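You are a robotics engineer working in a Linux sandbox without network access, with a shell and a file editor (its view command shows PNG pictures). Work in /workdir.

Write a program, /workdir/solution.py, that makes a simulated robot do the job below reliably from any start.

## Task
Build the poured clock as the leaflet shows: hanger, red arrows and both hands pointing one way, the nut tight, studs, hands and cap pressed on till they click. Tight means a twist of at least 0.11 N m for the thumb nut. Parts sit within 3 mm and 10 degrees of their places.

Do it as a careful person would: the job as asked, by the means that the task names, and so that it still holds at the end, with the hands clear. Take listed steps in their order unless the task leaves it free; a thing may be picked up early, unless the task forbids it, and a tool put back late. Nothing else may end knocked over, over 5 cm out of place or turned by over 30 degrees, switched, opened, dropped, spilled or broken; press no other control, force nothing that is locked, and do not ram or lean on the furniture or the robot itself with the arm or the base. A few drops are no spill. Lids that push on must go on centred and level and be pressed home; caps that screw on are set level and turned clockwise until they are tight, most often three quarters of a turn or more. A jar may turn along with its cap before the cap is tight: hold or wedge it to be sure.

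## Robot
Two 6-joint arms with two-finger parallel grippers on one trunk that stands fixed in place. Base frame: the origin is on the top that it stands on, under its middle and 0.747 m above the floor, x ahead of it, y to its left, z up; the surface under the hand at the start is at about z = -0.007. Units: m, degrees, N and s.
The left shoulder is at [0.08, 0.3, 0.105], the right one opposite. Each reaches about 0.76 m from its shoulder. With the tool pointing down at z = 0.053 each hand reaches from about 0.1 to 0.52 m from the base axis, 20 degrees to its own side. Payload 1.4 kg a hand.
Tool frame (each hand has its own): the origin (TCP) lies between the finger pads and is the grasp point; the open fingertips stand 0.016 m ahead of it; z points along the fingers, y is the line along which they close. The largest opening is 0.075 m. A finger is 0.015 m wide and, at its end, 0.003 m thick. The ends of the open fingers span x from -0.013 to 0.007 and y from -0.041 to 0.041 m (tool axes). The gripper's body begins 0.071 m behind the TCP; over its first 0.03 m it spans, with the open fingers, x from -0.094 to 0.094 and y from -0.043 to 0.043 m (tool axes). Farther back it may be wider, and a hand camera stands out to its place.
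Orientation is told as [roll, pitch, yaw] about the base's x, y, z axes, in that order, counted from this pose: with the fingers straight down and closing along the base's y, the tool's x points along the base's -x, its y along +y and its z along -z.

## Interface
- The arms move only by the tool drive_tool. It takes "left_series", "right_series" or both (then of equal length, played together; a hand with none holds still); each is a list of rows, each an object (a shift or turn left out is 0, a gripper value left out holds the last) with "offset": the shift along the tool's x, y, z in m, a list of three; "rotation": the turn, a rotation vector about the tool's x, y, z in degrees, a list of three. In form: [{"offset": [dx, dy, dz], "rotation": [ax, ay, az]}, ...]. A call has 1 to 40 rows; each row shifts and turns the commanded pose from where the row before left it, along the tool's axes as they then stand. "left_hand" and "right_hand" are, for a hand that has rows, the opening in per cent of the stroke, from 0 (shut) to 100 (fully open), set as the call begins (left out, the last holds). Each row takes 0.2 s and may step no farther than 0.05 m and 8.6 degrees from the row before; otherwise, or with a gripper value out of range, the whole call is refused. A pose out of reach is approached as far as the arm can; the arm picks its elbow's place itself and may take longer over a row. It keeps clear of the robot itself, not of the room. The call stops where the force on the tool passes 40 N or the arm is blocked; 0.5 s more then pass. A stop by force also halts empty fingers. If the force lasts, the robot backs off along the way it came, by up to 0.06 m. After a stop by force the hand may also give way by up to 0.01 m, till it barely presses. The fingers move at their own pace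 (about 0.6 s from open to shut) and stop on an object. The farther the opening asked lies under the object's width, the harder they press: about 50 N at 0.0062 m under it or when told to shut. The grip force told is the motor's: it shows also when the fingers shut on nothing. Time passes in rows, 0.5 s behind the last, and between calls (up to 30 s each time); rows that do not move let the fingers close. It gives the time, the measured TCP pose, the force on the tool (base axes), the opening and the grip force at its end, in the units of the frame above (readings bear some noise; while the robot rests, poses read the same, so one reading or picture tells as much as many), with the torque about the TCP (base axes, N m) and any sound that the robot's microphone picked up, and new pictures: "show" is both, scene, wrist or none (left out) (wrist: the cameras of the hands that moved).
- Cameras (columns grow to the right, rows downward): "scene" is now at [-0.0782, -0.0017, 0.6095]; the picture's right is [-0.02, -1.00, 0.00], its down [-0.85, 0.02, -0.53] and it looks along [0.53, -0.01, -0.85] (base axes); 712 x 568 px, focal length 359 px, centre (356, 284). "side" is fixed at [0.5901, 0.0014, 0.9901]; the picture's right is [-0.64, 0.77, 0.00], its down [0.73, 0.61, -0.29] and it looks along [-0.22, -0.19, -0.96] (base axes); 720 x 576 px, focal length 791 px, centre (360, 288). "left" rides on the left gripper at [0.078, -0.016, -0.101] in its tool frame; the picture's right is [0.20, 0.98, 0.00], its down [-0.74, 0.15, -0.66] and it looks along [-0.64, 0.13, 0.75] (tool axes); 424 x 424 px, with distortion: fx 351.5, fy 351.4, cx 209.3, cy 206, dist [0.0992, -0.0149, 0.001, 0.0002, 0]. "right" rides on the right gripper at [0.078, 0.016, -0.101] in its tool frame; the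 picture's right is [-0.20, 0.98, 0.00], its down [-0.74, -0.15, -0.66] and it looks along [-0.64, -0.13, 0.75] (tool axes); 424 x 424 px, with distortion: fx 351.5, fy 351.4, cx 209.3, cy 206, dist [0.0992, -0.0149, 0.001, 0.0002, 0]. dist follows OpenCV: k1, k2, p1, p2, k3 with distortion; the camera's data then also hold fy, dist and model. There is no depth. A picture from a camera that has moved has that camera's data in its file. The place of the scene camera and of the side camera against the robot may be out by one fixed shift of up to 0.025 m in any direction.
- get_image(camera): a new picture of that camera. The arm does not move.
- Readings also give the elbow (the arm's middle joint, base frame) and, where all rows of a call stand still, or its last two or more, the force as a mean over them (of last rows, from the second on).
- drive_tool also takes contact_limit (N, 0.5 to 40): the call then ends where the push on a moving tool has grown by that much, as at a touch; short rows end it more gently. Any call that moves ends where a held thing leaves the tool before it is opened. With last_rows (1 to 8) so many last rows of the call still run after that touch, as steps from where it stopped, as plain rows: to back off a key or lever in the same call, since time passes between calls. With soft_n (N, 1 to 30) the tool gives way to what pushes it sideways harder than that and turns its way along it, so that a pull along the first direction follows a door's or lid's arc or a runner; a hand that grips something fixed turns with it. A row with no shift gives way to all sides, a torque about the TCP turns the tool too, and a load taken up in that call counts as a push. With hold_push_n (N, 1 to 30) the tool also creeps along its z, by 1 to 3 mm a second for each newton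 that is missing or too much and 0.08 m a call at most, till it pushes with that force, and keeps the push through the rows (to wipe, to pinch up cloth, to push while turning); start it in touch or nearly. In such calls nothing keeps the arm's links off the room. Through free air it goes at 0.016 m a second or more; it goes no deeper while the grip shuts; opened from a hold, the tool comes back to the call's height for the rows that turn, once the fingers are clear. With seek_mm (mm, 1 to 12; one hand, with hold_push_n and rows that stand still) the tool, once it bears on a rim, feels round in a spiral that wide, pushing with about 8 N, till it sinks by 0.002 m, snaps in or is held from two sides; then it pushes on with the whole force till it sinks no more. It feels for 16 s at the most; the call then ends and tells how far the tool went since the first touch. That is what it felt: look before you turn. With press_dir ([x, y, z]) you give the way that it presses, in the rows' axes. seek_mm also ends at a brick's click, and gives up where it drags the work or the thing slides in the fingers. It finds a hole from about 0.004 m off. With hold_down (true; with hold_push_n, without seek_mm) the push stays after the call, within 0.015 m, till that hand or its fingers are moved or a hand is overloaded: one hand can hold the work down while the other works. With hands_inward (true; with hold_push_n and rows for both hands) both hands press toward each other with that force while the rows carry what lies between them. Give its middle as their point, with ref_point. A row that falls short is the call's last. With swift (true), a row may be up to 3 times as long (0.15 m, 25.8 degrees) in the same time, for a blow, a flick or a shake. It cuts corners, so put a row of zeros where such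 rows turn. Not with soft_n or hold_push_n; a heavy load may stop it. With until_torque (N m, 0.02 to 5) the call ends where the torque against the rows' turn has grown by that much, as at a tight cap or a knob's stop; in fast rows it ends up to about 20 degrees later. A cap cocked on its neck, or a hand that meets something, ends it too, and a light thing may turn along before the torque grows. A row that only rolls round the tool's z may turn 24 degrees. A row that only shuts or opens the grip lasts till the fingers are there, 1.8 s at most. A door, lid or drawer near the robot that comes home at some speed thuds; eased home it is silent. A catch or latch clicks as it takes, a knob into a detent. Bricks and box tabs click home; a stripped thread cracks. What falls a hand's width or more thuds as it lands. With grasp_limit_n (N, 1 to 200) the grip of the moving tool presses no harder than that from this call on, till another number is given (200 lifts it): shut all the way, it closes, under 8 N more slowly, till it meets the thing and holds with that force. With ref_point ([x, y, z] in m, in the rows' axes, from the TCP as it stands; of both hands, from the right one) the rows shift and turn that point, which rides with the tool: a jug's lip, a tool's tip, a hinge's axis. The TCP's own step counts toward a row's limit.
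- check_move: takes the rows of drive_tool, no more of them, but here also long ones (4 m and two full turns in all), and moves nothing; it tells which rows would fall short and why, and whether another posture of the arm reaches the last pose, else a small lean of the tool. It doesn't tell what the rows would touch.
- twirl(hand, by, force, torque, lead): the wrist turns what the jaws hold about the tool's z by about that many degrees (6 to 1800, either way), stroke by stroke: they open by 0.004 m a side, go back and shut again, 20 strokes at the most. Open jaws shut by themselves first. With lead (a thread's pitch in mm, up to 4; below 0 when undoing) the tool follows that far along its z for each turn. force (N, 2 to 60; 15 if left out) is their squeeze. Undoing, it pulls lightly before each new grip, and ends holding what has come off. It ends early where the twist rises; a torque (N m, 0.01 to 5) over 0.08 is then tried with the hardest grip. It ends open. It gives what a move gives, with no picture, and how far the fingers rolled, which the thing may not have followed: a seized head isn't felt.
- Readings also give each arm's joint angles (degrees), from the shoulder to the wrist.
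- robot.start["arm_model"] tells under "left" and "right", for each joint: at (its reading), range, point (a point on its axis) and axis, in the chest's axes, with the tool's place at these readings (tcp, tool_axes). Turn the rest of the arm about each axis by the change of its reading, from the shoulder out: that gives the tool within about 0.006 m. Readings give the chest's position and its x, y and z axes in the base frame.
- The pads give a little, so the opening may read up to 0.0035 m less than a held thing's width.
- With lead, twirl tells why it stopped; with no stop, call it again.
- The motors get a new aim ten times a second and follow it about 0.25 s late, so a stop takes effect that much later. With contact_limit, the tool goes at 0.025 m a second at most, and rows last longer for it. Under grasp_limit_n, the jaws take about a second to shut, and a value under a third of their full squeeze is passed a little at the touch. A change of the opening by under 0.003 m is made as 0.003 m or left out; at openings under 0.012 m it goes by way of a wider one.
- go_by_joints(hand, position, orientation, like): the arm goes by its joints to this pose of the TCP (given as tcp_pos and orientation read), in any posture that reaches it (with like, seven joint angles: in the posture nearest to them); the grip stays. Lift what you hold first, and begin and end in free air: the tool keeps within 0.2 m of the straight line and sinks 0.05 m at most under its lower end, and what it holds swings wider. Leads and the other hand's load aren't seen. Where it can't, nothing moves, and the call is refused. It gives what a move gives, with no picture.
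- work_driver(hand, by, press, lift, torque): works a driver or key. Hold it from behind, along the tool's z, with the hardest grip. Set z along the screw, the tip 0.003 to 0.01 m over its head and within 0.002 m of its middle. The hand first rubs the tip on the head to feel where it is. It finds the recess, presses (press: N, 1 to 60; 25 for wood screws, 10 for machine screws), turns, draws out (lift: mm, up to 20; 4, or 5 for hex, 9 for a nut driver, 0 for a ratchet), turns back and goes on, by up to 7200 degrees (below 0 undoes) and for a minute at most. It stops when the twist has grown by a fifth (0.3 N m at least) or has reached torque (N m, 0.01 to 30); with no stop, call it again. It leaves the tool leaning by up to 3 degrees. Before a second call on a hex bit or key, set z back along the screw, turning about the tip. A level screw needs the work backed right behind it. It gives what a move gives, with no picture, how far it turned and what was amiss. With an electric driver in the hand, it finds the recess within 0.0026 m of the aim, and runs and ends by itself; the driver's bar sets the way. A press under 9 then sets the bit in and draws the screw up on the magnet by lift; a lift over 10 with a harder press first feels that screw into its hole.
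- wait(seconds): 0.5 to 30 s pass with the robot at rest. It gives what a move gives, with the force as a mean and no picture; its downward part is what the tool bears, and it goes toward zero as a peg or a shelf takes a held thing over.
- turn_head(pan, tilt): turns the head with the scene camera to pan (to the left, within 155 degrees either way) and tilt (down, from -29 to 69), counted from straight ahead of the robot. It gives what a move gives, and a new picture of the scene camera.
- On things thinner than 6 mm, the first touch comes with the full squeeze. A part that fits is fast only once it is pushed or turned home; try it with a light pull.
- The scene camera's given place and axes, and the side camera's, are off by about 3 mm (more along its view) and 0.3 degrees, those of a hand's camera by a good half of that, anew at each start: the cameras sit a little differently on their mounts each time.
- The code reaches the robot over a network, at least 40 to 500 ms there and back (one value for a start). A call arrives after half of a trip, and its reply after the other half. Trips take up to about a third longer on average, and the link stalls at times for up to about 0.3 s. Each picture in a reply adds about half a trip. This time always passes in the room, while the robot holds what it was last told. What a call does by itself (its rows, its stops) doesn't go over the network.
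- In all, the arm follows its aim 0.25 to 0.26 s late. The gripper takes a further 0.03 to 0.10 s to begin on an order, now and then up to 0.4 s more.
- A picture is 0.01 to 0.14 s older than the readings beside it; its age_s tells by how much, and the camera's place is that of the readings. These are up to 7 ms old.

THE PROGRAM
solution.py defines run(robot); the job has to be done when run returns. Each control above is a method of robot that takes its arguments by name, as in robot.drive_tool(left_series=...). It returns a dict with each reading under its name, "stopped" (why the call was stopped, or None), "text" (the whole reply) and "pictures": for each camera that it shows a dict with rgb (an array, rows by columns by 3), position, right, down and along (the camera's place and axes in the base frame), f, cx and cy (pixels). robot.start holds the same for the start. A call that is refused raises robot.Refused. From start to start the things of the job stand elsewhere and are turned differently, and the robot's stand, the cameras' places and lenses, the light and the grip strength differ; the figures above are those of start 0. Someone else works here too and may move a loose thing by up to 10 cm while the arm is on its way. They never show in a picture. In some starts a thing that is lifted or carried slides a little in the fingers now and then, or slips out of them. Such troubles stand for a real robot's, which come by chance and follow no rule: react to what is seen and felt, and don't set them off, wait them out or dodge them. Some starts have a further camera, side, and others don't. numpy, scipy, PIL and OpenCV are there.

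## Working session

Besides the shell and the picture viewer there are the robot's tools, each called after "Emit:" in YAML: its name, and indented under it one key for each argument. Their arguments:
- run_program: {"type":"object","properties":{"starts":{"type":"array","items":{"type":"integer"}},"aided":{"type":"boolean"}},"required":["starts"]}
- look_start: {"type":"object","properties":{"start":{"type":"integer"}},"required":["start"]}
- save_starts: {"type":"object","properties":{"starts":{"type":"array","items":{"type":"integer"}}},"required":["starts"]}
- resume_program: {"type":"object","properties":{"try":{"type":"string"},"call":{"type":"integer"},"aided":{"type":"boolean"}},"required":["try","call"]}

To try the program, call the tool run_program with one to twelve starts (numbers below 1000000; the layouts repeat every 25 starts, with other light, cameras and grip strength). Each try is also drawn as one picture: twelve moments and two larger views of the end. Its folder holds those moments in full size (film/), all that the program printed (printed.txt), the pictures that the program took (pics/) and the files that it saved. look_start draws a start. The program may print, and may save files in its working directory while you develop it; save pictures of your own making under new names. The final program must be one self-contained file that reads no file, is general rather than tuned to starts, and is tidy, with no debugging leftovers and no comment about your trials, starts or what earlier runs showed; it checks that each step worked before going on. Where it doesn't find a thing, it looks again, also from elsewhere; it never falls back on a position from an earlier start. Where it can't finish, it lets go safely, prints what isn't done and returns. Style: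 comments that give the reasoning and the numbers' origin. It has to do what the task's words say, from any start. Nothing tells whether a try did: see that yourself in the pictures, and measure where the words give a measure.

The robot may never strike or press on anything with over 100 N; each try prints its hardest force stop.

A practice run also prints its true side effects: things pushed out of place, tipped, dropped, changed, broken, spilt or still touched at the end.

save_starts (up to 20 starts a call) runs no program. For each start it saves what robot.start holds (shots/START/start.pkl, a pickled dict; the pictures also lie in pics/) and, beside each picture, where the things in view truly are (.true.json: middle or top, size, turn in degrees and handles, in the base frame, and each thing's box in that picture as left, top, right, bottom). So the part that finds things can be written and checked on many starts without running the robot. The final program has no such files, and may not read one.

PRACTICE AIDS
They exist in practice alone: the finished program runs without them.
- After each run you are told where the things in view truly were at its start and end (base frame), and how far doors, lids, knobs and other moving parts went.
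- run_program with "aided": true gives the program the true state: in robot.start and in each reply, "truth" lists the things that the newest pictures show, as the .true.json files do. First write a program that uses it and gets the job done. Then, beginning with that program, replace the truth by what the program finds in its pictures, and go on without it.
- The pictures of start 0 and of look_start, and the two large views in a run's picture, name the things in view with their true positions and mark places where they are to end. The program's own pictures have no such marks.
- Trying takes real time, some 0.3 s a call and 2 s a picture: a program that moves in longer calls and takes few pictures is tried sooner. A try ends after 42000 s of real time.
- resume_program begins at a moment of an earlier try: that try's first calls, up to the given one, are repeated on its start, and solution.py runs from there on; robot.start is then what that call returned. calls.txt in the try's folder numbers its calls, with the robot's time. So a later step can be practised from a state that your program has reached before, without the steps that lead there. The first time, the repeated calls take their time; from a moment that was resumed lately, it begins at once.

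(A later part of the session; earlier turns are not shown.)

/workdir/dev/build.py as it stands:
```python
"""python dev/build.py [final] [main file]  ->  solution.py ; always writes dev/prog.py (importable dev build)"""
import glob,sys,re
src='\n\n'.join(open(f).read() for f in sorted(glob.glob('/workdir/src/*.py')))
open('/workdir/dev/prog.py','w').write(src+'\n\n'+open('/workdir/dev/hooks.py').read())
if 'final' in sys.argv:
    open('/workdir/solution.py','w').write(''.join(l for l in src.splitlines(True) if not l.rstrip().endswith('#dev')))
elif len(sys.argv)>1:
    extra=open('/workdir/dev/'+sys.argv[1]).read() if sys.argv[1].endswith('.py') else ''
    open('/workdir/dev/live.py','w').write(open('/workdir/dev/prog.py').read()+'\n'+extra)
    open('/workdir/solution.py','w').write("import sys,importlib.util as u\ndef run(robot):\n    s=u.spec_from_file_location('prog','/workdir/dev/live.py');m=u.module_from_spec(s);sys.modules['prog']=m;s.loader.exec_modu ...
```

View /workdir/v/a.png

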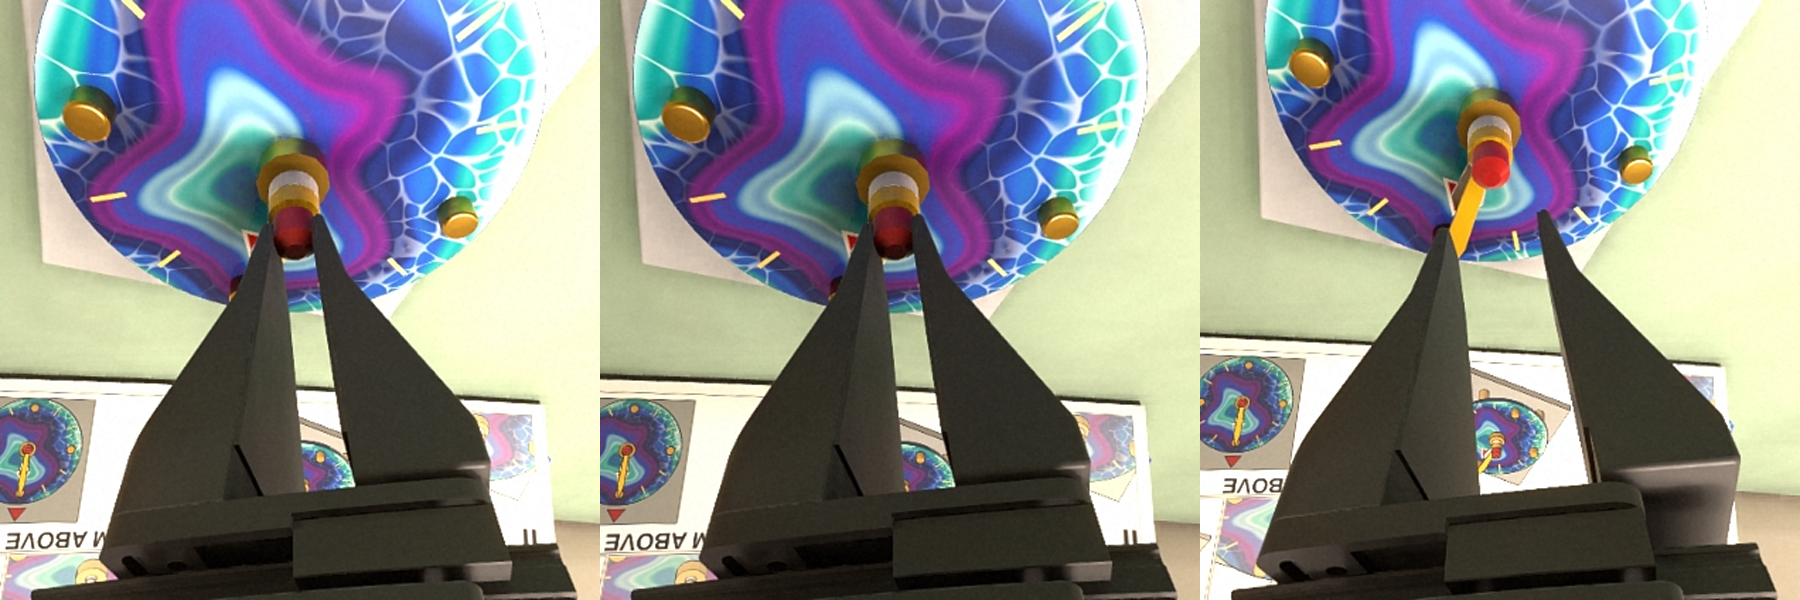

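View /workdir/runs/093_start206/film.png

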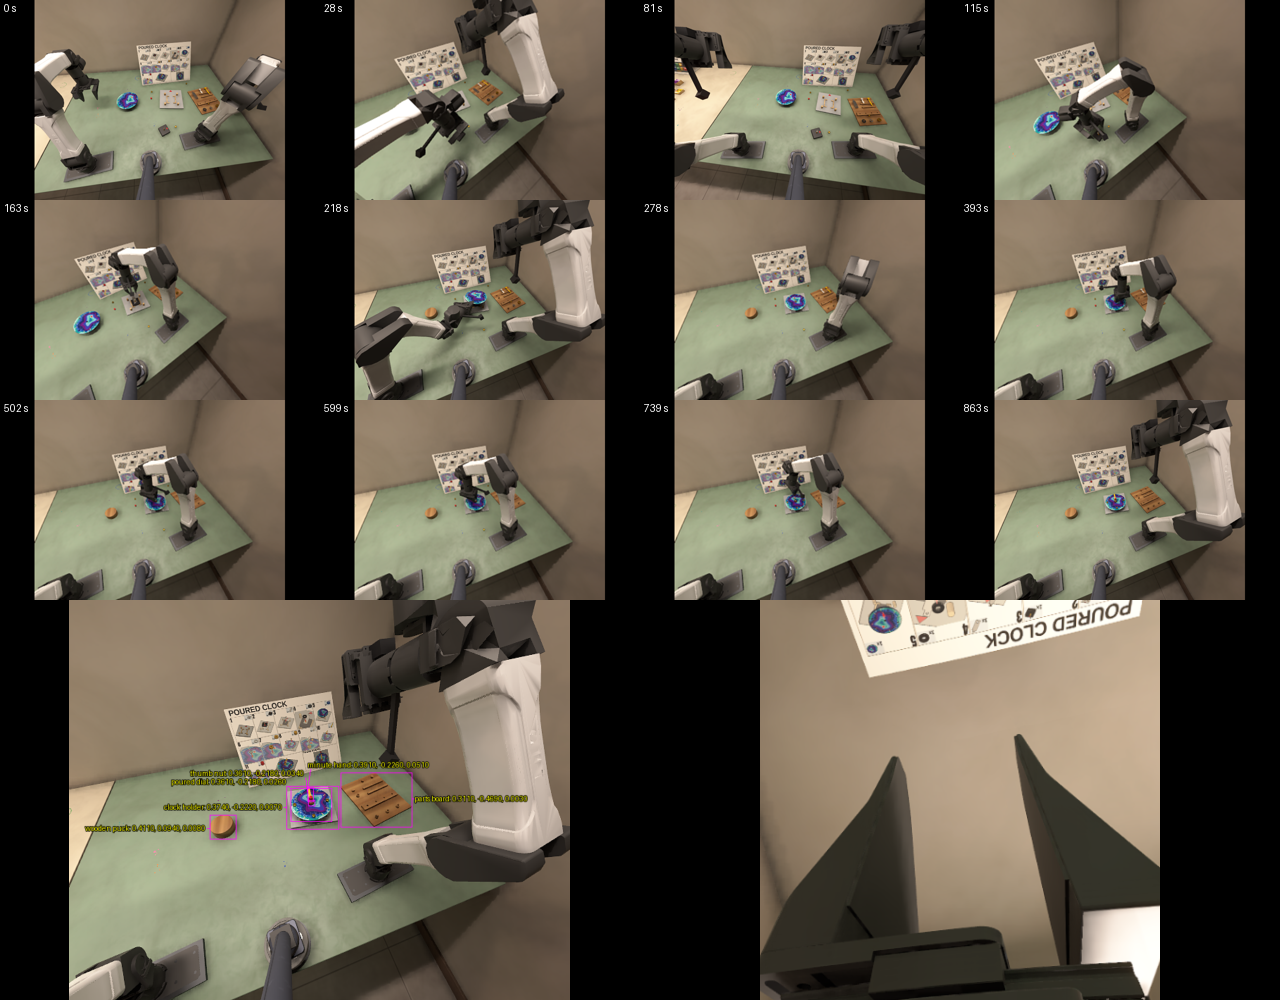

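```bash
cd /workdir; for r in runs/093*; do rm -rf $r/pics; done; rm -rf runs/092*; cp -r src keep/src_v1; cd dev; python build.py run; cat ../solution.py | head -20
```

```text
import sys,importlib.util as u
def run(robot):
    s=u.spec_from_file_location('prog','/workdir/dev/live.py');m=u.module_from_spec(s);sys.modules['prog']=m;s.loader.exec_module(m);m.dev_run(robot)
```

Emit:
run_program:
  starts: [160,161,162,163,164,165,166,168,169,170,171,172]
  aided: true

```text
start 160: the program ran to its end; ended at 901 s after 618 calls; force stops 0; side effects: none; picture: runs/094_start160/film.png
truly, at the start (base frame, m): clock holder middle [0.389, 0.05, 0.013], turned 110.0 degrees; clock movement middle [0.268, 0.36, 0.025], turned -34.0 degrees; steel hanger middle [0.426, -0.151, 0.015], turned -92.0 degrees; rubber washer middle [0.287, -0.145, 0.016], turned 178.0 degrees; poured dial middle [0.429, 0.308, 0.034], turned -166.0 degrees; steel washer middle [0.285, -0.195, 0.015], turned 178.0 degrees; thumb nut middle [0.283, -0.245, 0.018], turned 178.0 degrees; hour stud middle [0.232, 0.001, 0.003], turned 13.0 degrees; hour stud middle [0.197, -0.217, 0.003], turned 71.0 degrees; hour stud middle [0.171, -0.117, 0.003], turned -118.0 degrees; hour stud middle [0.53, -0.179, 0.003], turned -22.0 degrees; hour hand middle [0.441, -0.217, 0.018], turned 88.0 degrees; minute hand middle [0.425, -0.266, 0.018], turned 88.0 degrees; red cap middle [0.593, -0.173, 0.002], turned 143.0 degrees; parts board middle [0.37, -0.209, 0.009], turned -92.0 degrees; leaflet middle [0.643, 0.11, 0.129], turned -93.0 degrees
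truly, at the end (base frame, m): clock holder middle [0.389, 0.05, 0.013], turned 110.0 degrees; clock movement middle [0.4, 0.054, 0.037], turned 110.0 degrees; steel hanger middle [0.379, 0.046, 0.026], turned 111.0 degrees; rubber washer middle [0.401, 0.054, 0.028], turned -174.0 degrees; poured dial middle [0.401, 0.054, 0.032], turned 107.0 degrees; steel washer middle [0.401, 0.054, 0.035], turned -159.0 degrees; thumb nut middle [0.4, 0.054, 0.04], turned -159.0 degrees; hour stud middle [0.343, 0.037, 0.037], turned 31.0 degrees; hour stud middle [0.418, -0.003, 0.037], turned -2.0 degrees; hour stud middle [0.383, 0.111, 0.037], turned -70.0 degrees; hour stud middle [0.458, 0.071, 0.037], turned 5.0 degrees; hour hand middle [0.385, 0.049, 0.05], turned 110.0 degrees; minute hand middle [0.372, 0.044, 0.057], turned 111.0 degrees; red cap middle [0.4, 0.054, 0.066], turned -166.0 degrees; wooden puck middle [0.429, 0.308, 0.014], turned 154.0 degrees; parts board middle [0.37, -0.209, 0.009], turned -92.0 degrees
The clock is built.

start 161: the program ran to its end; ended at 1088 s after 733 calls; force stops 0; side effects: none; picture: runs/094_start161/film.png
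truly, at the start (base frame, m): clock holder middle [0.383, 0.171, 0.009], turned -8.0 degrees; clock movement middle [0.212, 0.19, 0.021], turned 83.0 degrees; steel hanger middle [0.455, -0.069, 0.011], turned -94.0 degrees; rubber washer middle [0.316, -0.058, 0.012], turned 176.0 degrees; poured dial middle [0.346, 0.355, 0.03], turned -152.0 degrees; steel washer middle [0.312, -0.108, 0.011], turned 176.0 degrees; thumb nut middle [0.308, -0.158, 0.014], turned 176.0 degrees; hour stud middle [0.482, -0.26, -0.001], turned -77.0 degrees; hour stud middle [0.252, -0.191, -0.001], turned 128.0 degrees; hour stud middle [0.233, 0.076, -0.001], turned 81.0 degrees; hour stud middle [0.21, 0.032, -0.001], turned -116.0 degrees; hour hand middle [0.467, -0.135, 0.014], turned 86.0 degrees; minute hand middle [0.45, -0.184, 0.014], turned 86.0 degrees; red cap middle [0.261, 0.0, -0.002], turned 72.0 degrees; wooden puck middle [0.346, 0.355, 0.01], turned 168.0 degrees; parts board middle [0.396, -0.125, 0.005], turned -94.0 degrees
truly, at the end (base frame, m): clock holder middle [0.383, 0.171, 0.009], turned -8.0 degrees; steel hanger middle [0.385, 0.182, 0.022], turned -8.0 degrees; rubber washer middle [0.381, 0.159, 0.024], turned -152.0 degrees; poured dial middle [0.382, 0.158, 0.028], turned -11.0 degrees; steel washer middle [0.382, 0.158, 0.031], turned -152.0 degrees; thumb nut middle [0.381, 0.158, 0.036], turned -138.0 degrees; hour stud middle [0.441, 0.146, 0.033], turned -40.0 degrees; hour stud middle [0.37, 0.099, 0.033], turned 116.0 degrees; hour stud middle [0.394, 0.217, 0.033], turned 120.0 degrees; hour stud middle [0.323, 0.17, 0.033], turned -76.0 degrees; hour hand middle [0.384, 0.174, 0.046], turned -9.0 degrees; minute hand middle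 [0.386, 0.188, 0.053], turned -9.0 degrees; red cap middle [0.381, 0.158, 0.062], turned 104.0 degrees; wooden puck middle [0.346, 0.355, 0.01], turned 168.0 degrees
The clock is built.

start 162: the program ran to its end; ended at 1025 s after 700 calls; force stops 0; side effects: none; picture: runs/094_start162/film.png
truly, at the start (base frame, m): clock holder middle [0.392, 0.01, 0.01], turned 80.0 degrees; clock movement middle [0.306, 0.207, 0.022], turned 134.0 degrees; steel hanger middle [0.38, -0.167, 0.012], turned -87.0 degrees; rubber washer middle [0.241, -0.173, 0.013], turned -177.0 degrees; poured dial middle [0.478, 0.298, 0.031], turned -124.0 degrees; steel washer middle [0.244, -0.223, 0.012], turned -177.0 degrees; thumb nut middle [0.246, -0.273, 0.015], turned -177.0 degrees; hour stud middle [0.243, -0.317, 0.008], turned 98.0 degrees; hour stud middle [0.49, -0.165, 0.0], turned -145.0 degrees; hour stud middle [0.159, -0.157, 0.0], turned 54.0 degrees; hour hand middle [0.401, -0.231, 0.014], turned 93.0 degrees; minute hand middle [0.389, -0.281, 0.014], turned 93.0 degrees; red cap middle [0.179, 0.087, -0.001], turned 135.0 degrees; parts board middle [0.329, -0.229, 0.006], turned -87.0 degrees; leaflet middle [0.645, -0.058, 0.126], turned -102.0 degrees
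truly, at the end (base frame, m): clock holder middle [0.392, 0.01, 0.01], turned 80.0 degrees; clock movement middle [0.403, 0.007, 0.034], turned 80.0 degrees; rubber washer middle [0.403, 0.007, 0.025], turned -175.0 degrees; poured dial middle [0.403, 0.008, 0.029], turned 78.0 degrees; steel washer middle [0.403, 0.007, 0.032], turned -147.0 degrees; thumb nut middle [0.403, 0.007, 0.037], turned -127.0 degrees; hour stud middle [0.416, 0.067, 0.033], turned -68.0 degrees; hour stud middle [0.462, -0.005, 0.033], turned 168.0 degrees; hour stud middle [0.344, 0.02, 0.033], turned -156.0 degrees; hour stud middle [0.391, -0.051, 0.034], turned 51.0 degrees; hour hand middle [0.387, 0.01, 0.047], turned 80.0 degrees; minute hand middle [0.373, 0.013, 0.054], turned 80.0 degrees; red cap middle [0.403, 0.007, 0.063], turned 55.0 degrees; parts board middle [0.329, -0.229, 0.006], turned -87.0 degrees; wooden puck middle [0.477, 0.298, 0.011], turned -164.0 degrees
The clock is built.

start 163: the program ran to its end; ended at 1133 s after 743 calls; force stops 0; side effects: none; picture: runs/094_start163/film.png
truly, at the start (base frame, m): clock holder middle [0.43, -0.268, 0.016], turned 122.0 degrees; clock movement middle [0.299, -0.44, 0.028], turned -75.0 degrees; steel hanger middle [0.607, -0.345, 0.018], turned -48.0 degrees; rubber washer middle [0.504, -0.438, 0.019], turned -138.0 degrees; poured dial middle [0.344, -0.052, 0.037], turned -118.0 degrees; thumb nut middle [0.571, -0.513, 0.021], turned -138.0 degrees; hour stud middle [0.723, -0.303, 0.006], turned -138.0 degrees; hour stud middle [0.326, -0.341, 0.006], turned 130.0 degrees; hour stud middle [0.612, -0.521, 0.014], turned -148.0 degrees; hour hand middle [0.664, -0.382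, 0.02], turned 132.0 degrees; minute hand middle [0.687, -0.429, 0.02], turned 132.0 degrees; red cap middle [0.296, -0.171, 0.005], turned -84.0 degrees; wooden puck middle [0.344, -0.052, 0.017], turned -158.0 degrees
truly, at the end (base frame, m): clock holder middle [0.43, -0.268, 0.016], turned 122.0 degrees; clock movement middle [0.44, -0.262, 0.04], turned 122.0 degrees; steel hanger middle [0.421, -0.275, 0.029], turned 123.0 degrees; rubber washer middle [0.441, -0.262, 0.031], turned -120.0 degrees; poured dial middle [0.441, -0.262, 0.035], turned 121.0 degrees; steel washer middle [0.441, -0.262, 0.038], turned -114.0 degrees; thumb nut middle [0.44, -0.262, 0.043], turned -122.0 degrees; hour stud middle [0.39, -0.293, 0.04], turned -137.0 degrees; hour stud middle [0.41, -0.211, 0.04], turned 151.0 degrees; hour stud middle [0.493, -0.231, 0.04], turned -128.0 degrees; hour hand middle [0.427, -0.27, 0.053], turned 122.0 degrees; minute hand middle [0.415, -0.278, 0.06], turned 123.0 degrees; red cap middle [0.44, -0.262, 0.069], turned -112.0 degrees
The clock is built.

start 164: the program ran to its end; ended at 927 s after 664 calls; force stops 0; side effects: none; picture: runs/094_start164/film.png
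truly, at the start (base frame, m): clock holder middle [0.269, 0.113, 0.011], turned 23.0 degrees; clock movement middle [0.102, 0.07, 0.023], turned 118.0 degrees; steel hanger middle [0.347, -0.124, 0.013], turned -94.0 degrees; rubber washer middle [0.208, -0.115, 0.014], turned 176.0 degrees; poured dial middle [0.262, 0.315, 0.032], turned -170.0 degrees; steel washer middle [0.205, -0.165, 0.013], turned 176.0 degrees; thumb nut middle [0.202, -0.215, 0.017], turned 176.0 degrees; hour stud middle [0.125, -0.248, 0.001], turned -57.0 degrees; hour stud middle [0.106, -0.061, 0.001], turned -60.0 degrees; hour stud middle [0.456, -0.123, 0.001], turned -143.0 degrees; hour stud middle [0.466, -0.031, 0.001], turned 3.0 degrees; hour hand middle [0.36, -0.19, 0.016], turned 86.0 degrees; minute hand middle [0.343, -0.239, 0.016], turned 86.0 degrees; red cap middle [0.421, 0.049, 0.001], turned 73.0 degrees; wooden puck middle [0.262, 0.315, 0.012], turned 150.0 degrees; parts board middle [0.289, -0.18, 0.007], turned -94.0 degrees
truly, at the end (base frame, m): clock holder middle [0.269, 0.113, 0.011], turned 23.0 degrees; clock movement middle [0.274, 0.102, 0.035], turned 23.0 degrees; steel hanger middle [0.266, 0.124, 0.024], turned 18.0 degrees; rubber washer middle [0.274, 0.102, 0.026], turned -157.0 degrees; poured dial middle [0.337, 0.142, 0.022], turned 5.0 degrees; steel washer middle [0.205, -0.165, 0.013], turned 176.0 degrees; thumb nut middle [0.202, -0.215, 0.017], turned 176.0 degrees; hour stud middle [0.125, -0.248, 0.001], turned -57.0 degrees; hour stud middle [0.106, -0.061, 0.001], turned -60.0 degrees; hour stud middle [0.456, -0.123, 0.001], turned -143.0 degrees; hour stud middle [0.466, -0.031, 0.001], turned 3.0 degrees; hour hand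 middle [0.36, -0.19, 0.016], turned 86.0 degrees; minute hand middle [0.343, -0.239, 0.016], turned 86.0 degrees; red cap middle [0.421, 0.049, 0.001], turned 73.0 degrees; wooden puck middle [0.263, 0.313, 0.012], turned 150.0 degrees; parts board middle [0.289, -0.18, 0.007], turned -94.0 degrees
the right arm fell short: the arm would meet the robot's body
the dial is nowhere to be seen
the dial is nowhere to be seen
the dial is nowhere to be seen
Stopping: the dial could not be put in its place.
Not done: dial, steel washer, thumb nut, stud, stud, stud, stud, hour hand, minute hand, cap

start 165: the program did not end by itself; ended at 54 s after 34 calls; force stops 0; side effects: none; picture: runs/094_start165/film.png
truly, at the start (base frame, m): clock holder middle [0.384, 0.128, 0.01], turned -176.0 degrees; clock movement middle [0.238, 0.183, 0.022], turned 179.0 degrees; steel hanger middle [0.428, -0.045, 0.012], turned -83.0 degrees; rubber washer middle [0.29, -0.062, 0.013], turned -173.0 degrees; poured dial middle [0.384, 0.403, 0.031], turned -109.0 degrees; steel washer middle [0.296, -0.111, 0.013], turned -173.0 degrees; thumb nut middle [0.302, -0.161, 0.016], turned -173.0 degrees; hour stud middle [0.408, -0.268, 0.001], turned -96.0 degrees; hour stud middle [0.285, -0.211, 0.009], turned 128.0 degrees; hour stud middle [0.458, -0.199, 0.001], turned -154.0 degrees; hour stud middle [0.31, -0.246, 0.001], turned -77.0 degrees; hour hand middle [0.454, -0.107, 0.015], turned 97.0 degrees; minute hand middle [0.446, -0.158, 0.015], turned 97.0 degrees; red cap middle [0.158, 0.28, 0.0], turned -79.0 degrees; wooden puck middle [0.384, 0.403, 0.011], turned -149.0 degrees; parts board middle [0.382, -0.111, 0.006], turned -83.0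 degrees
truly, at the end (base frame, m): clock holder middle [0.384, 0.128, 0.01], turned -176.0 degrees; clock movement middle [0.238, 0.183, 0.022], turned 179.0 degrees; steel hanger middle [0.428, -0.045, 0.012], turned -83.0 degrees; rubber washer middle [0.29, -0.062, 0.013], turned -173.0 degrees; poured dial middle [0.384, 0.403, 0.031], turned -109.0 degrees; steel washer middle [0.296, -0.111, 0.013], turned -173.0 degrees; thumb nut middle [0.302, -0.161, 0.016], turned -173.0 degrees; hour stud middle [0.408, -0.268, 0.001], turned -96.0 degrees; hour stud middle [0.285, -0.211, 0.009], turned 128.0 degrees; hour stud middle [0.31, -0.246, 0.001], turned -77.0 degrees; hour hand middle [0.454, -0.107, 0.015], turned 97.0 degrees; minute hand middle [0.446, -0.158, 0.015], turned 97.0 degrees; red cap middle [0.158, 0.28, 0.0], turned -79.0 degrees; wooden puck middle [0.384, 0.403, 0.011], turned -149.0 degrees; parts board middle [0.382, -0.111, 0.006], turned -83.0 degrees

start 166: the program ran to its end; ended at 992 s after 627 calls; force stops 0; side effects: none; picture: runs/094_start166/film.png
truly, at the start (base frame, m): clock holder middle [0.374, -0.182, 0.016], turned -39.0 degrees; clock movement middle [0.309, -0.321, 0.028], turned 53.0 degrees; steel hanger middle [0.645, -0.267, 0.019], turned -37.0 degrees; rubber washer middle [0.561, -0.378, 0.019], turned -127.0 degrees; poured dial middle [0.191, -0.06, 0.037], turned -95.0 degrees; steel washer middle [0.601, -0.408, 0.019], turned -127.0 degrees; thumb nut middle [0.641, -0.438, 0.022], turned -127.0 degrees; hour stud middle [0.563, -0.173, 0.007], turned 151.0 degrees; hour stud middle [0.371, -0.382, 0.007], turned -66.0 degrees; hour stud middle [0.248, -0.371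, 0.007], turned -19.0 degrees; hour stud middle [0.405, -0.368, 0.007], turned -105.0 degrees; hour hand middle [0.708, -0.292, 0.021], turned 143.0 degrees; minute hand middle [0.739, -0.333, 0.021], turned 143.0 degrees; red cap middle [0.418, -0.331, 0.006], turned -157.0 degrees; parts board middle [0.661, -0.346, 0.012], turned -37.0 degrees; wooden puck middle [0.191, -0.06, 0.017], turned -135.0 degrees
truly, at the end (base frame, m): clock holder middle [0.374, -0.182, 0.016], turned -39.0 degrees; clock movement middle [0.366, -0.191, 0.04], turned -39.0 degrees; steel hanger middle [0.382, -0.173, 0.029], turned -39.0 degrees; rubber washer middle [0.366, -0.191, 0.032], turned -100.0 degrees; poured dial middle [0.366, -0.19, 0.035], turned -40.0 degrees; steel washer middle [0.366, -0.191, 0.039], turned -97.0 degrees; thumb nut middle [0.366, -0.191, 0.044], turned -103.0 degrees; hour stud middle [0.411, -0.229, 0.04], turned 151.0 degrees; hour stud middle [0.327, -0.236, 0.04], turned 1.0 degrees; hour stud middle [0.404, -0.145, 0.04], turned -75.0 degrees; hour hand middle [0.376, -0.178, 0.054], turned -40.0 degrees; minute hand middle [0.385, -0.168, 0.061], turned -40.0 degrees; red cap middle [0.366, -0.191, 0.07], turned -126.0 degrees; wooden puck middle [0.192, -0.058, 0.017], turned -135.0 degrees
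The clock is built.

start 168: the program ran to its end; ended at 1131 s after 727 calls; force stops 0; side effects: none; picture: runs/094_start168/film.png
truly, at the start (base frame, m): clock holder middle [0.444, 0.102, 0.013], turned 10.0 degrees; clock movement middle [0.164, 0.283, 0.025], turned -80.0 degrees; steel hanger middle [0.451, -0.132, 0.016], turned -106.0 degrees; rubber washer middle [0.318, -0.093, 0.016], turned 164.0 degrees; poured dial middle [0.391, 0.348, 0.034], turned -146.0 degrees; steel washer middle [0.304, -0.141, 0.016], turned 164.0 degrees; thumb nut middle [0.29, -0.189, 0.019], turned 164.0 degrees; hour stud middle [0.188, 0.141, 0.004], turned 160.0 degrees; hour stud middle [0.174, 0.021, 0.004], turned 164.0 degrees; hour stud middle [0.335, 0.043, 0.004], turned 47.0 degrees; hour stud middle [0.281, 0.045, 0.004], turned 83.0 degrees; hour hand middle [0.45, -0.199, 0.018], turned 74.0 degrees; minute hand middle [0.423, -0.243, 0.018], turned 74.0 degrees; red cap middle [0.313, 0.091, 0.003], turned -152.0 degrees; wooden puck middle [0.391, 0.348, 0.014], turned 174.0 degrees; parts board middle [0.383, -0.174, 0.009], turned -106.0 degrees
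truly, at the end (base frame, m): clock holder middle [0.444, 0.102, 0.013], turned 10.0 degrees; clock movement middle [0.445, 0.09, 0.037], turned 10.0 degrees; steel hanger middle [0.441, 0.114, 0.026], turned 11.0 degrees; rubber washer middle [0.446, 0.09, 0.029], turned -174.0 degrees; poured dial middle [0.446, 0.091, 0.032], turned 7.0 degrees; steel washer middle [0.446, 0.09, 0.036], turned -164.0 degrees; thumb nut middle [0.445, 0.09, 0.041], turned -175.0 degrees; hour stud middle [0.453, 0.031, 0.037], turned 167.0 degrees; hour stud middle [0.505, 0.098, 0.037], turned -11.0 degrees; hour stud middle [0.386, 0.083, 0.037], turned 52.0 degrees; hour stud middle [0.439, 0.15, 0.037], turned 110.0 degrees; hour hand middle [0.442, 0.106, 0.051], turned 11.0 degrees; minute hand middle [0.44, 0.12, 0.058], turned 10.0 degrees; red cap middle [0.445, 0.09, 0.067], turned 107.0 degrees; wooden puck middle [0.391, 0.347, 0.014], turned 174.0 degrees; parts board middle [0.383, -0.174, 0.009], turned -106.0 degrees
The clock is built.

start 169: the program ran to its end; ended at 983 s after 694 calls; force stops 0; side effects: none; picture: runs/094_start169/film.png
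truly, at the start (base frame, m): clock holder middle [0.317, 0.087, 0.013], turned 91.0 degrees; clock movement middle [0.119, 0.063, 0.025], turned 37.0 degrees; steel hanger middle [0.365, -0.125, 0.015], turned -80.0 degrees; rubber washer middle [0.228, -0.148, 0.016], turned -170.0 degrees; poured dial middle [0.28, 0.299, 0.034], turned -110.0 degrees; steel washer middle [0.236, -0.197, 0.015], turned -170.0 degrees; thumb nut middle [0.245, -0.246, 0.018], turned -170.0 degrees; hour stud middle [0.318, -0.171, 0.011], turned 156.0 degrees; hour stud middle [0.165, -0.02, 0.003], turned 99.0 degrees; hour stud middle [0.173, -0.119, 0.003], turned 9.0 degrees; hour stud middle [0.48, -0.233, 0.003], turned -128.0 degrees; hour hand middle [0.393, -0.186, 0.018], turned 100.0 degrees; minute hand middle [0.388, -0.237, 0.018], turned 100.0 degrees; red cap middle [0.119, 0.356, 0.002], turned 112.0 degrees; wooden puck middle [0.28, 0.299, 0.014], turned -150.0 degrees; parts board middle [0.322, -0.193, 0.009], turned -80.0 degrees
truly, at the end (base frame, m): clock holder middle [0.317, 0.087, 0.013], turned 91.0 degrees; clock movement middle [0.329, 0.088, 0.037], turned 91.0 degrees; steel hanger middle [0.305, 0.087, 0.026], turned 91.0 degrees; rubber washer middle [0.329, 0.088, 0.028], turned -165.0 degrees; poured dial middle [0.329, 0.088, 0.032], turned 89.0 degrees; steel washer middle [0.329, 0.088, 0.035], turned -147.0 degrees; thumb nut middle [0.329, 0.088, 0.04], turned -118.0 degrees; hour stud middle [0.328, 0.028, 0.037], turned -175.0 degrees; hour stud middle [0.331, 0.148, 0.037], turned 139.0 degrees; hour stud middle [0.269, 0.089, 0.037], turned 40.0 degrees; hour stud middle [0.389, 0.087, 0.037], turned -89.0 degrees; hour hand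 middle [0.313, 0.088, 0.05], turned 91.0 degrees; minute hand middle [0.299, 0.087, 0.057], turned 91.0 degrees; red cap middle [0.329, 0.088, 0.066], turned -176.0 degrees; wooden puck middle [0.281, 0.298, 0.014], turned -150.0 degrees; parts board middle [0.322, -0.193, 0.009], turned -80.0 degrees
The clock is built.

start 170: the program ran to its end; ended at 1020 s after 572 calls; force stops 0; side effects: none; picture: runs/094_start170/film.png
truly, at the start (base frame, m): clock holder middle [0.496, -0.216, 0.014], turned -40.0 degrees; clock movement middle [0.148, -0.194, 0.026], turned 162.0 degrees; steel hanger middle [0.615, -0.357, 0.016], turned -44.0 degrees; rubber washer middle [0.518, -0.457, 0.017], turned -134.0 degrees; poured dial middle [0.3, -0.035, 0.035], turned -72.0 degrees; steel washer middle [0.554, -0.492, 0.016], turned -134.0 degrees; thumb nut middle [0.59, -0.527, 0.019], turned -134.0 degrees; hour stud middle [0.66, -0.251, 0.004], turned -15.0 degrees; hour stud middle [0.361, -0.185, 0.004], turned -158.0 degrees; hour stud middle [0.731, -0.499, 0.004], turned -61.0 degrees; hour stud middle [0.647, -0.299, 0.004], turned 136.0 degrees; hour hand middle [0.674, -0.39, 0.019], turned 136.0 degrees; minute hand middle [0.7, -0.435, 0.019], turned 136.0 degrees; red cap middle [0.293, -0.258, 0.003], turned 109.0 degrees; leaflet middle [0.578, 0.024, 0.13], turned -43.0 degrees
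truly, at the end (base frame, m): clock holder middle [0.496, -0.216, 0.014], turned -40.0 degrees; clock movement middle [0.488, -0.225, 0.038], turned -40.0 degrees; steel hanger middle [0.504, -0.209, 0.027], turned -47.0 degrees; rubber washer middle [0.487, -0.225, 0.029], turned -111.0 degrees; poured dial middle [0.487, -0.225, 0.033], turned -44.0 degrees; steel washer middle [0.487, -0.225, 0.036], turned -111.0 degrees; thumb nut middle [0.488, -0.225, 0.041], turned -122.0 degrees; hour stud middle [0.444, -0.184, 0.038], turned -39.0 degrees; hour stud middle [0.445, -0.268, 0.038], turned -172.0 degrees; hour stud middle [0.816, -0.506, 0.004], turned -30.0 degrees; hour stud middle [0.53, -0.267, 0.038], turned 112.0 degrees; hour hand middle [0.674, -0.39, 0.019], turned 136.0 degrees; minute hand middle [0.7, -0.434, 0.019], turned 136.0 degrees; red cap middle [0.293, -0.258, 0.003], turned 109.0 degrees
the fingers did not close on the stud
the fingers did not close on the stud
no hand can take the stud
no hand can take the stud
Stopping: the stud could not be put in its place.
Not done: stud, hour hand, minute hand, cap

start 171: the program ran to its end; ended at 1001 s after 695 calls; force stops 0; side effects: none; picture: runs/094_start171/film.png
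truly, at the start (base frame, m): clock holder middle [0.257, 0.145, 0.013], turned 117.0 degrees; clock movement middle [0.182, -0.139, 0.025], turned 59.0 degrees; steel hanger middle [0.42, -0.109, 0.015], turned -90.0 degrees; rubber washer middle [0.281, -0.11, 0.016], turned -180.0 degrees; poured dial middle [0.361, 0.333, 0.034], turned -172.0 degrees; steel washer middle [0.281, -0.16, 0.015], turned -180.0 degrees; thumb nut middle [0.281, -0.21, 0.019], turned -180.0 degrees; hour stud middle [0.236, -0.202, 0.003], turned 93.0 degrees; hour stud middle [0.498, -0.173, 0.003], turned -31.0 degrees; hour stud middle [0.373, -0.27, 0.003], turned 60.0 degrees; hour stud middle [0.409, 0.029, 0.003], turned -52.0 degrees; hour hand middle [0.438, -0.174, 0.018], turned 90.0 degrees; minute hand middle [0.424, -0.224, 0.018], turned 90.0 degrees; red cap middle [0.298, 0.007, 0.003], turned 162.0 degrees; wooden puck middle [0.361, 0.333, 0.014], turned 148.0 degrees; parts board middle [0.366, -0.17, 0.009], turned -90.0 degrees
truly, at the end (base frame, m): clock holder middle [0.257, 0.145, 0.013], turned 117.0 degrees; clock movement middle [0.269, 0.151, 0.037], turned 117.0 degrees; steel hanger middle [0.248, 0.14, 0.026], turned 116.0 degrees; rubber washer middle [0.27, 0.15, 0.028], turned -156.0 degrees; poured dial middle [0.27, 0.15, 0.032], turned 116.0 degrees; steel washer middle [0.27, 0.15, 0.035], turned -143.0 degrees; thumb nut middle [0.269, 0.151, 0.04], turned -174.0 degrees; hour stud middle [0.215, 0.124, 0.037], turned 139.0 degrees; hour stud middle [0.296, 0.096, 0.037], turned 26.0 degrees; hour stud middle [0.243, 0.204, 0.037], turned -144.0 degrees; hour stud middle [0.324, 0.176, 0.037], turned -46.0 degrees; hour hand middle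 [0.255, 0.143, 0.051], turned 117.0 degrees; minute hand middle [0.242, 0.137, 0.057], turned 116.0 degrees; red cap middle [0.269, 0.151, 0.067], turned -162.0 degrees; wooden puck middle [0.361, 0.332, 0.014], turned 148.0 degrees; parts board middle [0.366, -0.17, 0.009], turned -90.0 degrees
The clock is built.

start 172: the program ran to its end; ended at 1010 s after 609 calls; force stops 0; side effects: none; picture: runs/094_start172/film.png
truly, at the start (base frame, m): clock holder middle [0.422, -0.221, 0.011], turned -53.0 degrees; clock movement middle [0.252, -0.262, 0.023], turned 32.0 degrees; steel hanger middle [0.454, -0.423, 0.013], turned -28.0 degrees; rubber washer middle [0.389, -0.546, 0.014], turned -118.0 degrees; poured dial middle [0.209, -0.079, 0.032], turned -71.0 degrees; steel washer middle [0.434, -0.57, 0.013], turned -118.0 degrees; thumb nut middle [0.478, -0.593, 0.016], turned -118.0 degrees; hour stud middle [0.322, -0.347, 0.001], turned 0.0 degrees; hour stud middle [0.571, -0.541, 0.001], turned 49.0 degrees; hour stud middle [0.638, -0.579, 0.001], turned 174.0 degrees; hour stud middle [0.36, -0.484, 0.001], turned -15.0 degrees; hour hand middle [0.52, -0.438, 0.015], turned 152.0 degrees; minute hand middle [0.558, -0.474, 0.015], turned 152.0 degrees; parts board middle [0.482, -0.499, 0.007], turned -28.0 degrees; wooden puck middle [0.209, -0.079, 0.012], turned -111.0 degrees
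truly, at the end (base frame, m): clock holder middle [0.422, -0.221, 0.011], turned -53.0 degrees; clock movement middle [0.413, -0.229, 0.035], turned -53.0 degrees; steel hanger middle [0.431, -0.214, 0.024], turned -50.0 degrees; rubber washer middle [0.412, -0.229, 0.026], turned -73.0 degrees; poured dial middle [0.412, -0.229, 0.03], turned -51.0 degrees; thumb nut middle [0.413, -0.229, 0.038], turned -78.0 degrees; hour stud middle [0.365, -0.267, 0.034], turned 20.0 degrees; hour stud middle [0.459, -0.191, 0.034], turned -136.0 degrees; hour stud middle [0.375, -0.182, 0.034], turned -16.0 degrees; hour hand middle [0.426, -0.219, 0.048], turned -53.0 degrees; minute hand middle [0.437, -0.21, 0.055], turned -52.0 degrees; red cap middle [0.413, -0.229, 0.064], turned -165.0 degrees; wooden puck middle [0.209, -0.079, 0.012], turned -111.0 degrees
The clock is built.
```

```bash
cd /workdir/runs; ls 094_start165; cat 094_start165/printed.txt; tail -5 094_start165/calls.txt | cut -c1-200; tail -12 094_start165/log.txt | cut -c1-250; ls -la --time-style=full-iso 094_start165/ov | tail -4; ls -la --time-style=full-iso 094_start165/pics | tail -3; ls -la --time-style=full-iso 094_start165; dmesg 2>/dev/null | tail; free -m; df -h /workdir | tail -1
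```

```text
calls.txt
film
film.png
log.txt
moves.pkl
ov
pics
printed.txt
solution.py
30 47.9 s drive_tool
31 47.9 s get_image
32 48.5 s check_move
33 52.4 s drive_tool
34 53.9 s turn_head
   p11:  dial(350 0.65 1.0 m4.0) dial(362 0.96 0.9 m1.6)*
  c20 l 17r at [186.9 205.3 128. ] lag [-0.8  0.8 -0.9] F [1. 0. 0.] op 74.6 {'left_hand': 100.0}  
   p12:  hold(415 0.92 1.0 m1.2) move(173 0.97 0.9 m1.5) boar(52 0.98 0.8 m0.6) hang(23 0.78 0.2 m0.7)
  c23 l 9r at [273.9 298.8 390.5] lag [-3.5  1.1  0.6] F [ 1. -1. -0.] op 74.6   
  c25 r 17r at [343.1  83.2 120.4] lag [-2.1 -1.2 -3.1] F [-1. -2. -1.] op 74.9 {'right_hand': 100.0}  
   p13:  hold(467 0.97 0.9 m2.2) dial(52 0.94 0.8 m1.0) move(25 0.96 0.6 m0.8)
  c27 r 14r at [ 322.1 -110.1  125.3] lag [ 2.7 -1.   0.8] F [1. 1. 0.] op 74.9 {'right_hand': 100.0}  
   p14:  boar(453 0.98 0.9 m1.4) hang(108 0.94 0.9 m1.0) thum(92 0.98 1.0 m0.1) minu(82 0.98 0.9 m1.1) stee(71 0.97 1.0 m0.2) hour(64 0.97 0.7 m0.6)
  c30 r 16r at [206.3 119.4 117.8] lag [-1.  -0.5 -0.1] F [-0. -4. -1.] op 74.9 {'right_hand': 100.0}  
   p15:  dial(195 0.99 0.6 m0.9) hold(189 0.97 0.9 m1.6) move(177 0.93 1.0 m1.0)
specks [(np.float64(0.9), 'cap', array([ 121., 1285.,    2.])), (np.float64(2.4), 'cap', array([539., 258.,  42.])), (np.float64(0.3), 'cap', array([159., 281.,   2.]))]
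  c33 r 16r at [ 275.6 -295.5  387.3] lag [-3.7 -0.   1.3] F [-0.  1. -3.] op 74.9   
-rw-r--r-- 1 agent agent   99176 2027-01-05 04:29:39.299540277 +0000 014.jpg
-rw-r--r-- 1 agent agent 1241385 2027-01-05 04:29:35.451386006 +0000 014.pkl
-rw-r--r-- 1 agent agent   93174 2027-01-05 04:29:40.808046682 +0000 015.jpg
-rw-r--r-- 1 agent agent 1241431 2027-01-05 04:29:40.480247927 +0000 015.pkl
-rw-r--r-- 1 agent agent 261431 1970-01-01 00:00:00.000000000 +0000 036_right.png
-rw-r--r-- 1 agent agent    193 1970-01-01 00:00:00.000000000 +0000 040_scene.json
-rw-r--r-- 1 agent agent 633895 1970-01-01 00:00:00.000000000 +0000 040_scene.png
total 1156
drwxr-xr-x   5 agent agent    4096 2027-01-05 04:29:53.544047147 +0000 .
drwxr-xr-x 227 agent agent   12288 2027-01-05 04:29:16.104045779 +0000 ..
-rw-r--r--   1 agent agent     680 1970-01-01 00:00:00.000000000 +0000 calls.txt
drwxr-xr-x   2 agent agent    4096 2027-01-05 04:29:53.532047147 +0000 film
-rw-r--r--   1 agent agent 1131324 1970-01-01 00:00:00.000000000 +0000 film.png
-rw-r--r--   1 agent agent    2956 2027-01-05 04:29:44.756046826 +0000 log.txt
-rw-r--r--   1 agent agent    7286 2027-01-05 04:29:44.752046826 +0000 moves.pkl
drwxr-xr-x   2 agent agent    4096 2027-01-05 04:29:40.804046681 +0000 ov
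drwxr-xr-x   2 agent agent    4096 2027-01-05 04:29:46.880046904 +0000 pics
-rw-r--r--   1 agent agent       0 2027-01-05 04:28:42.679641682 +0000 printed.txt
-rw-r--r--   1 agent agent     197 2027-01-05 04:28:42.320019083 +0000 solution.py
               total        used        free      shared  buff/cache   available
Mem:            3983         373        2837          13        1014        3609
Swap:              0           0           0
/dev/vda        252G  6.5G   75G   8% /
```

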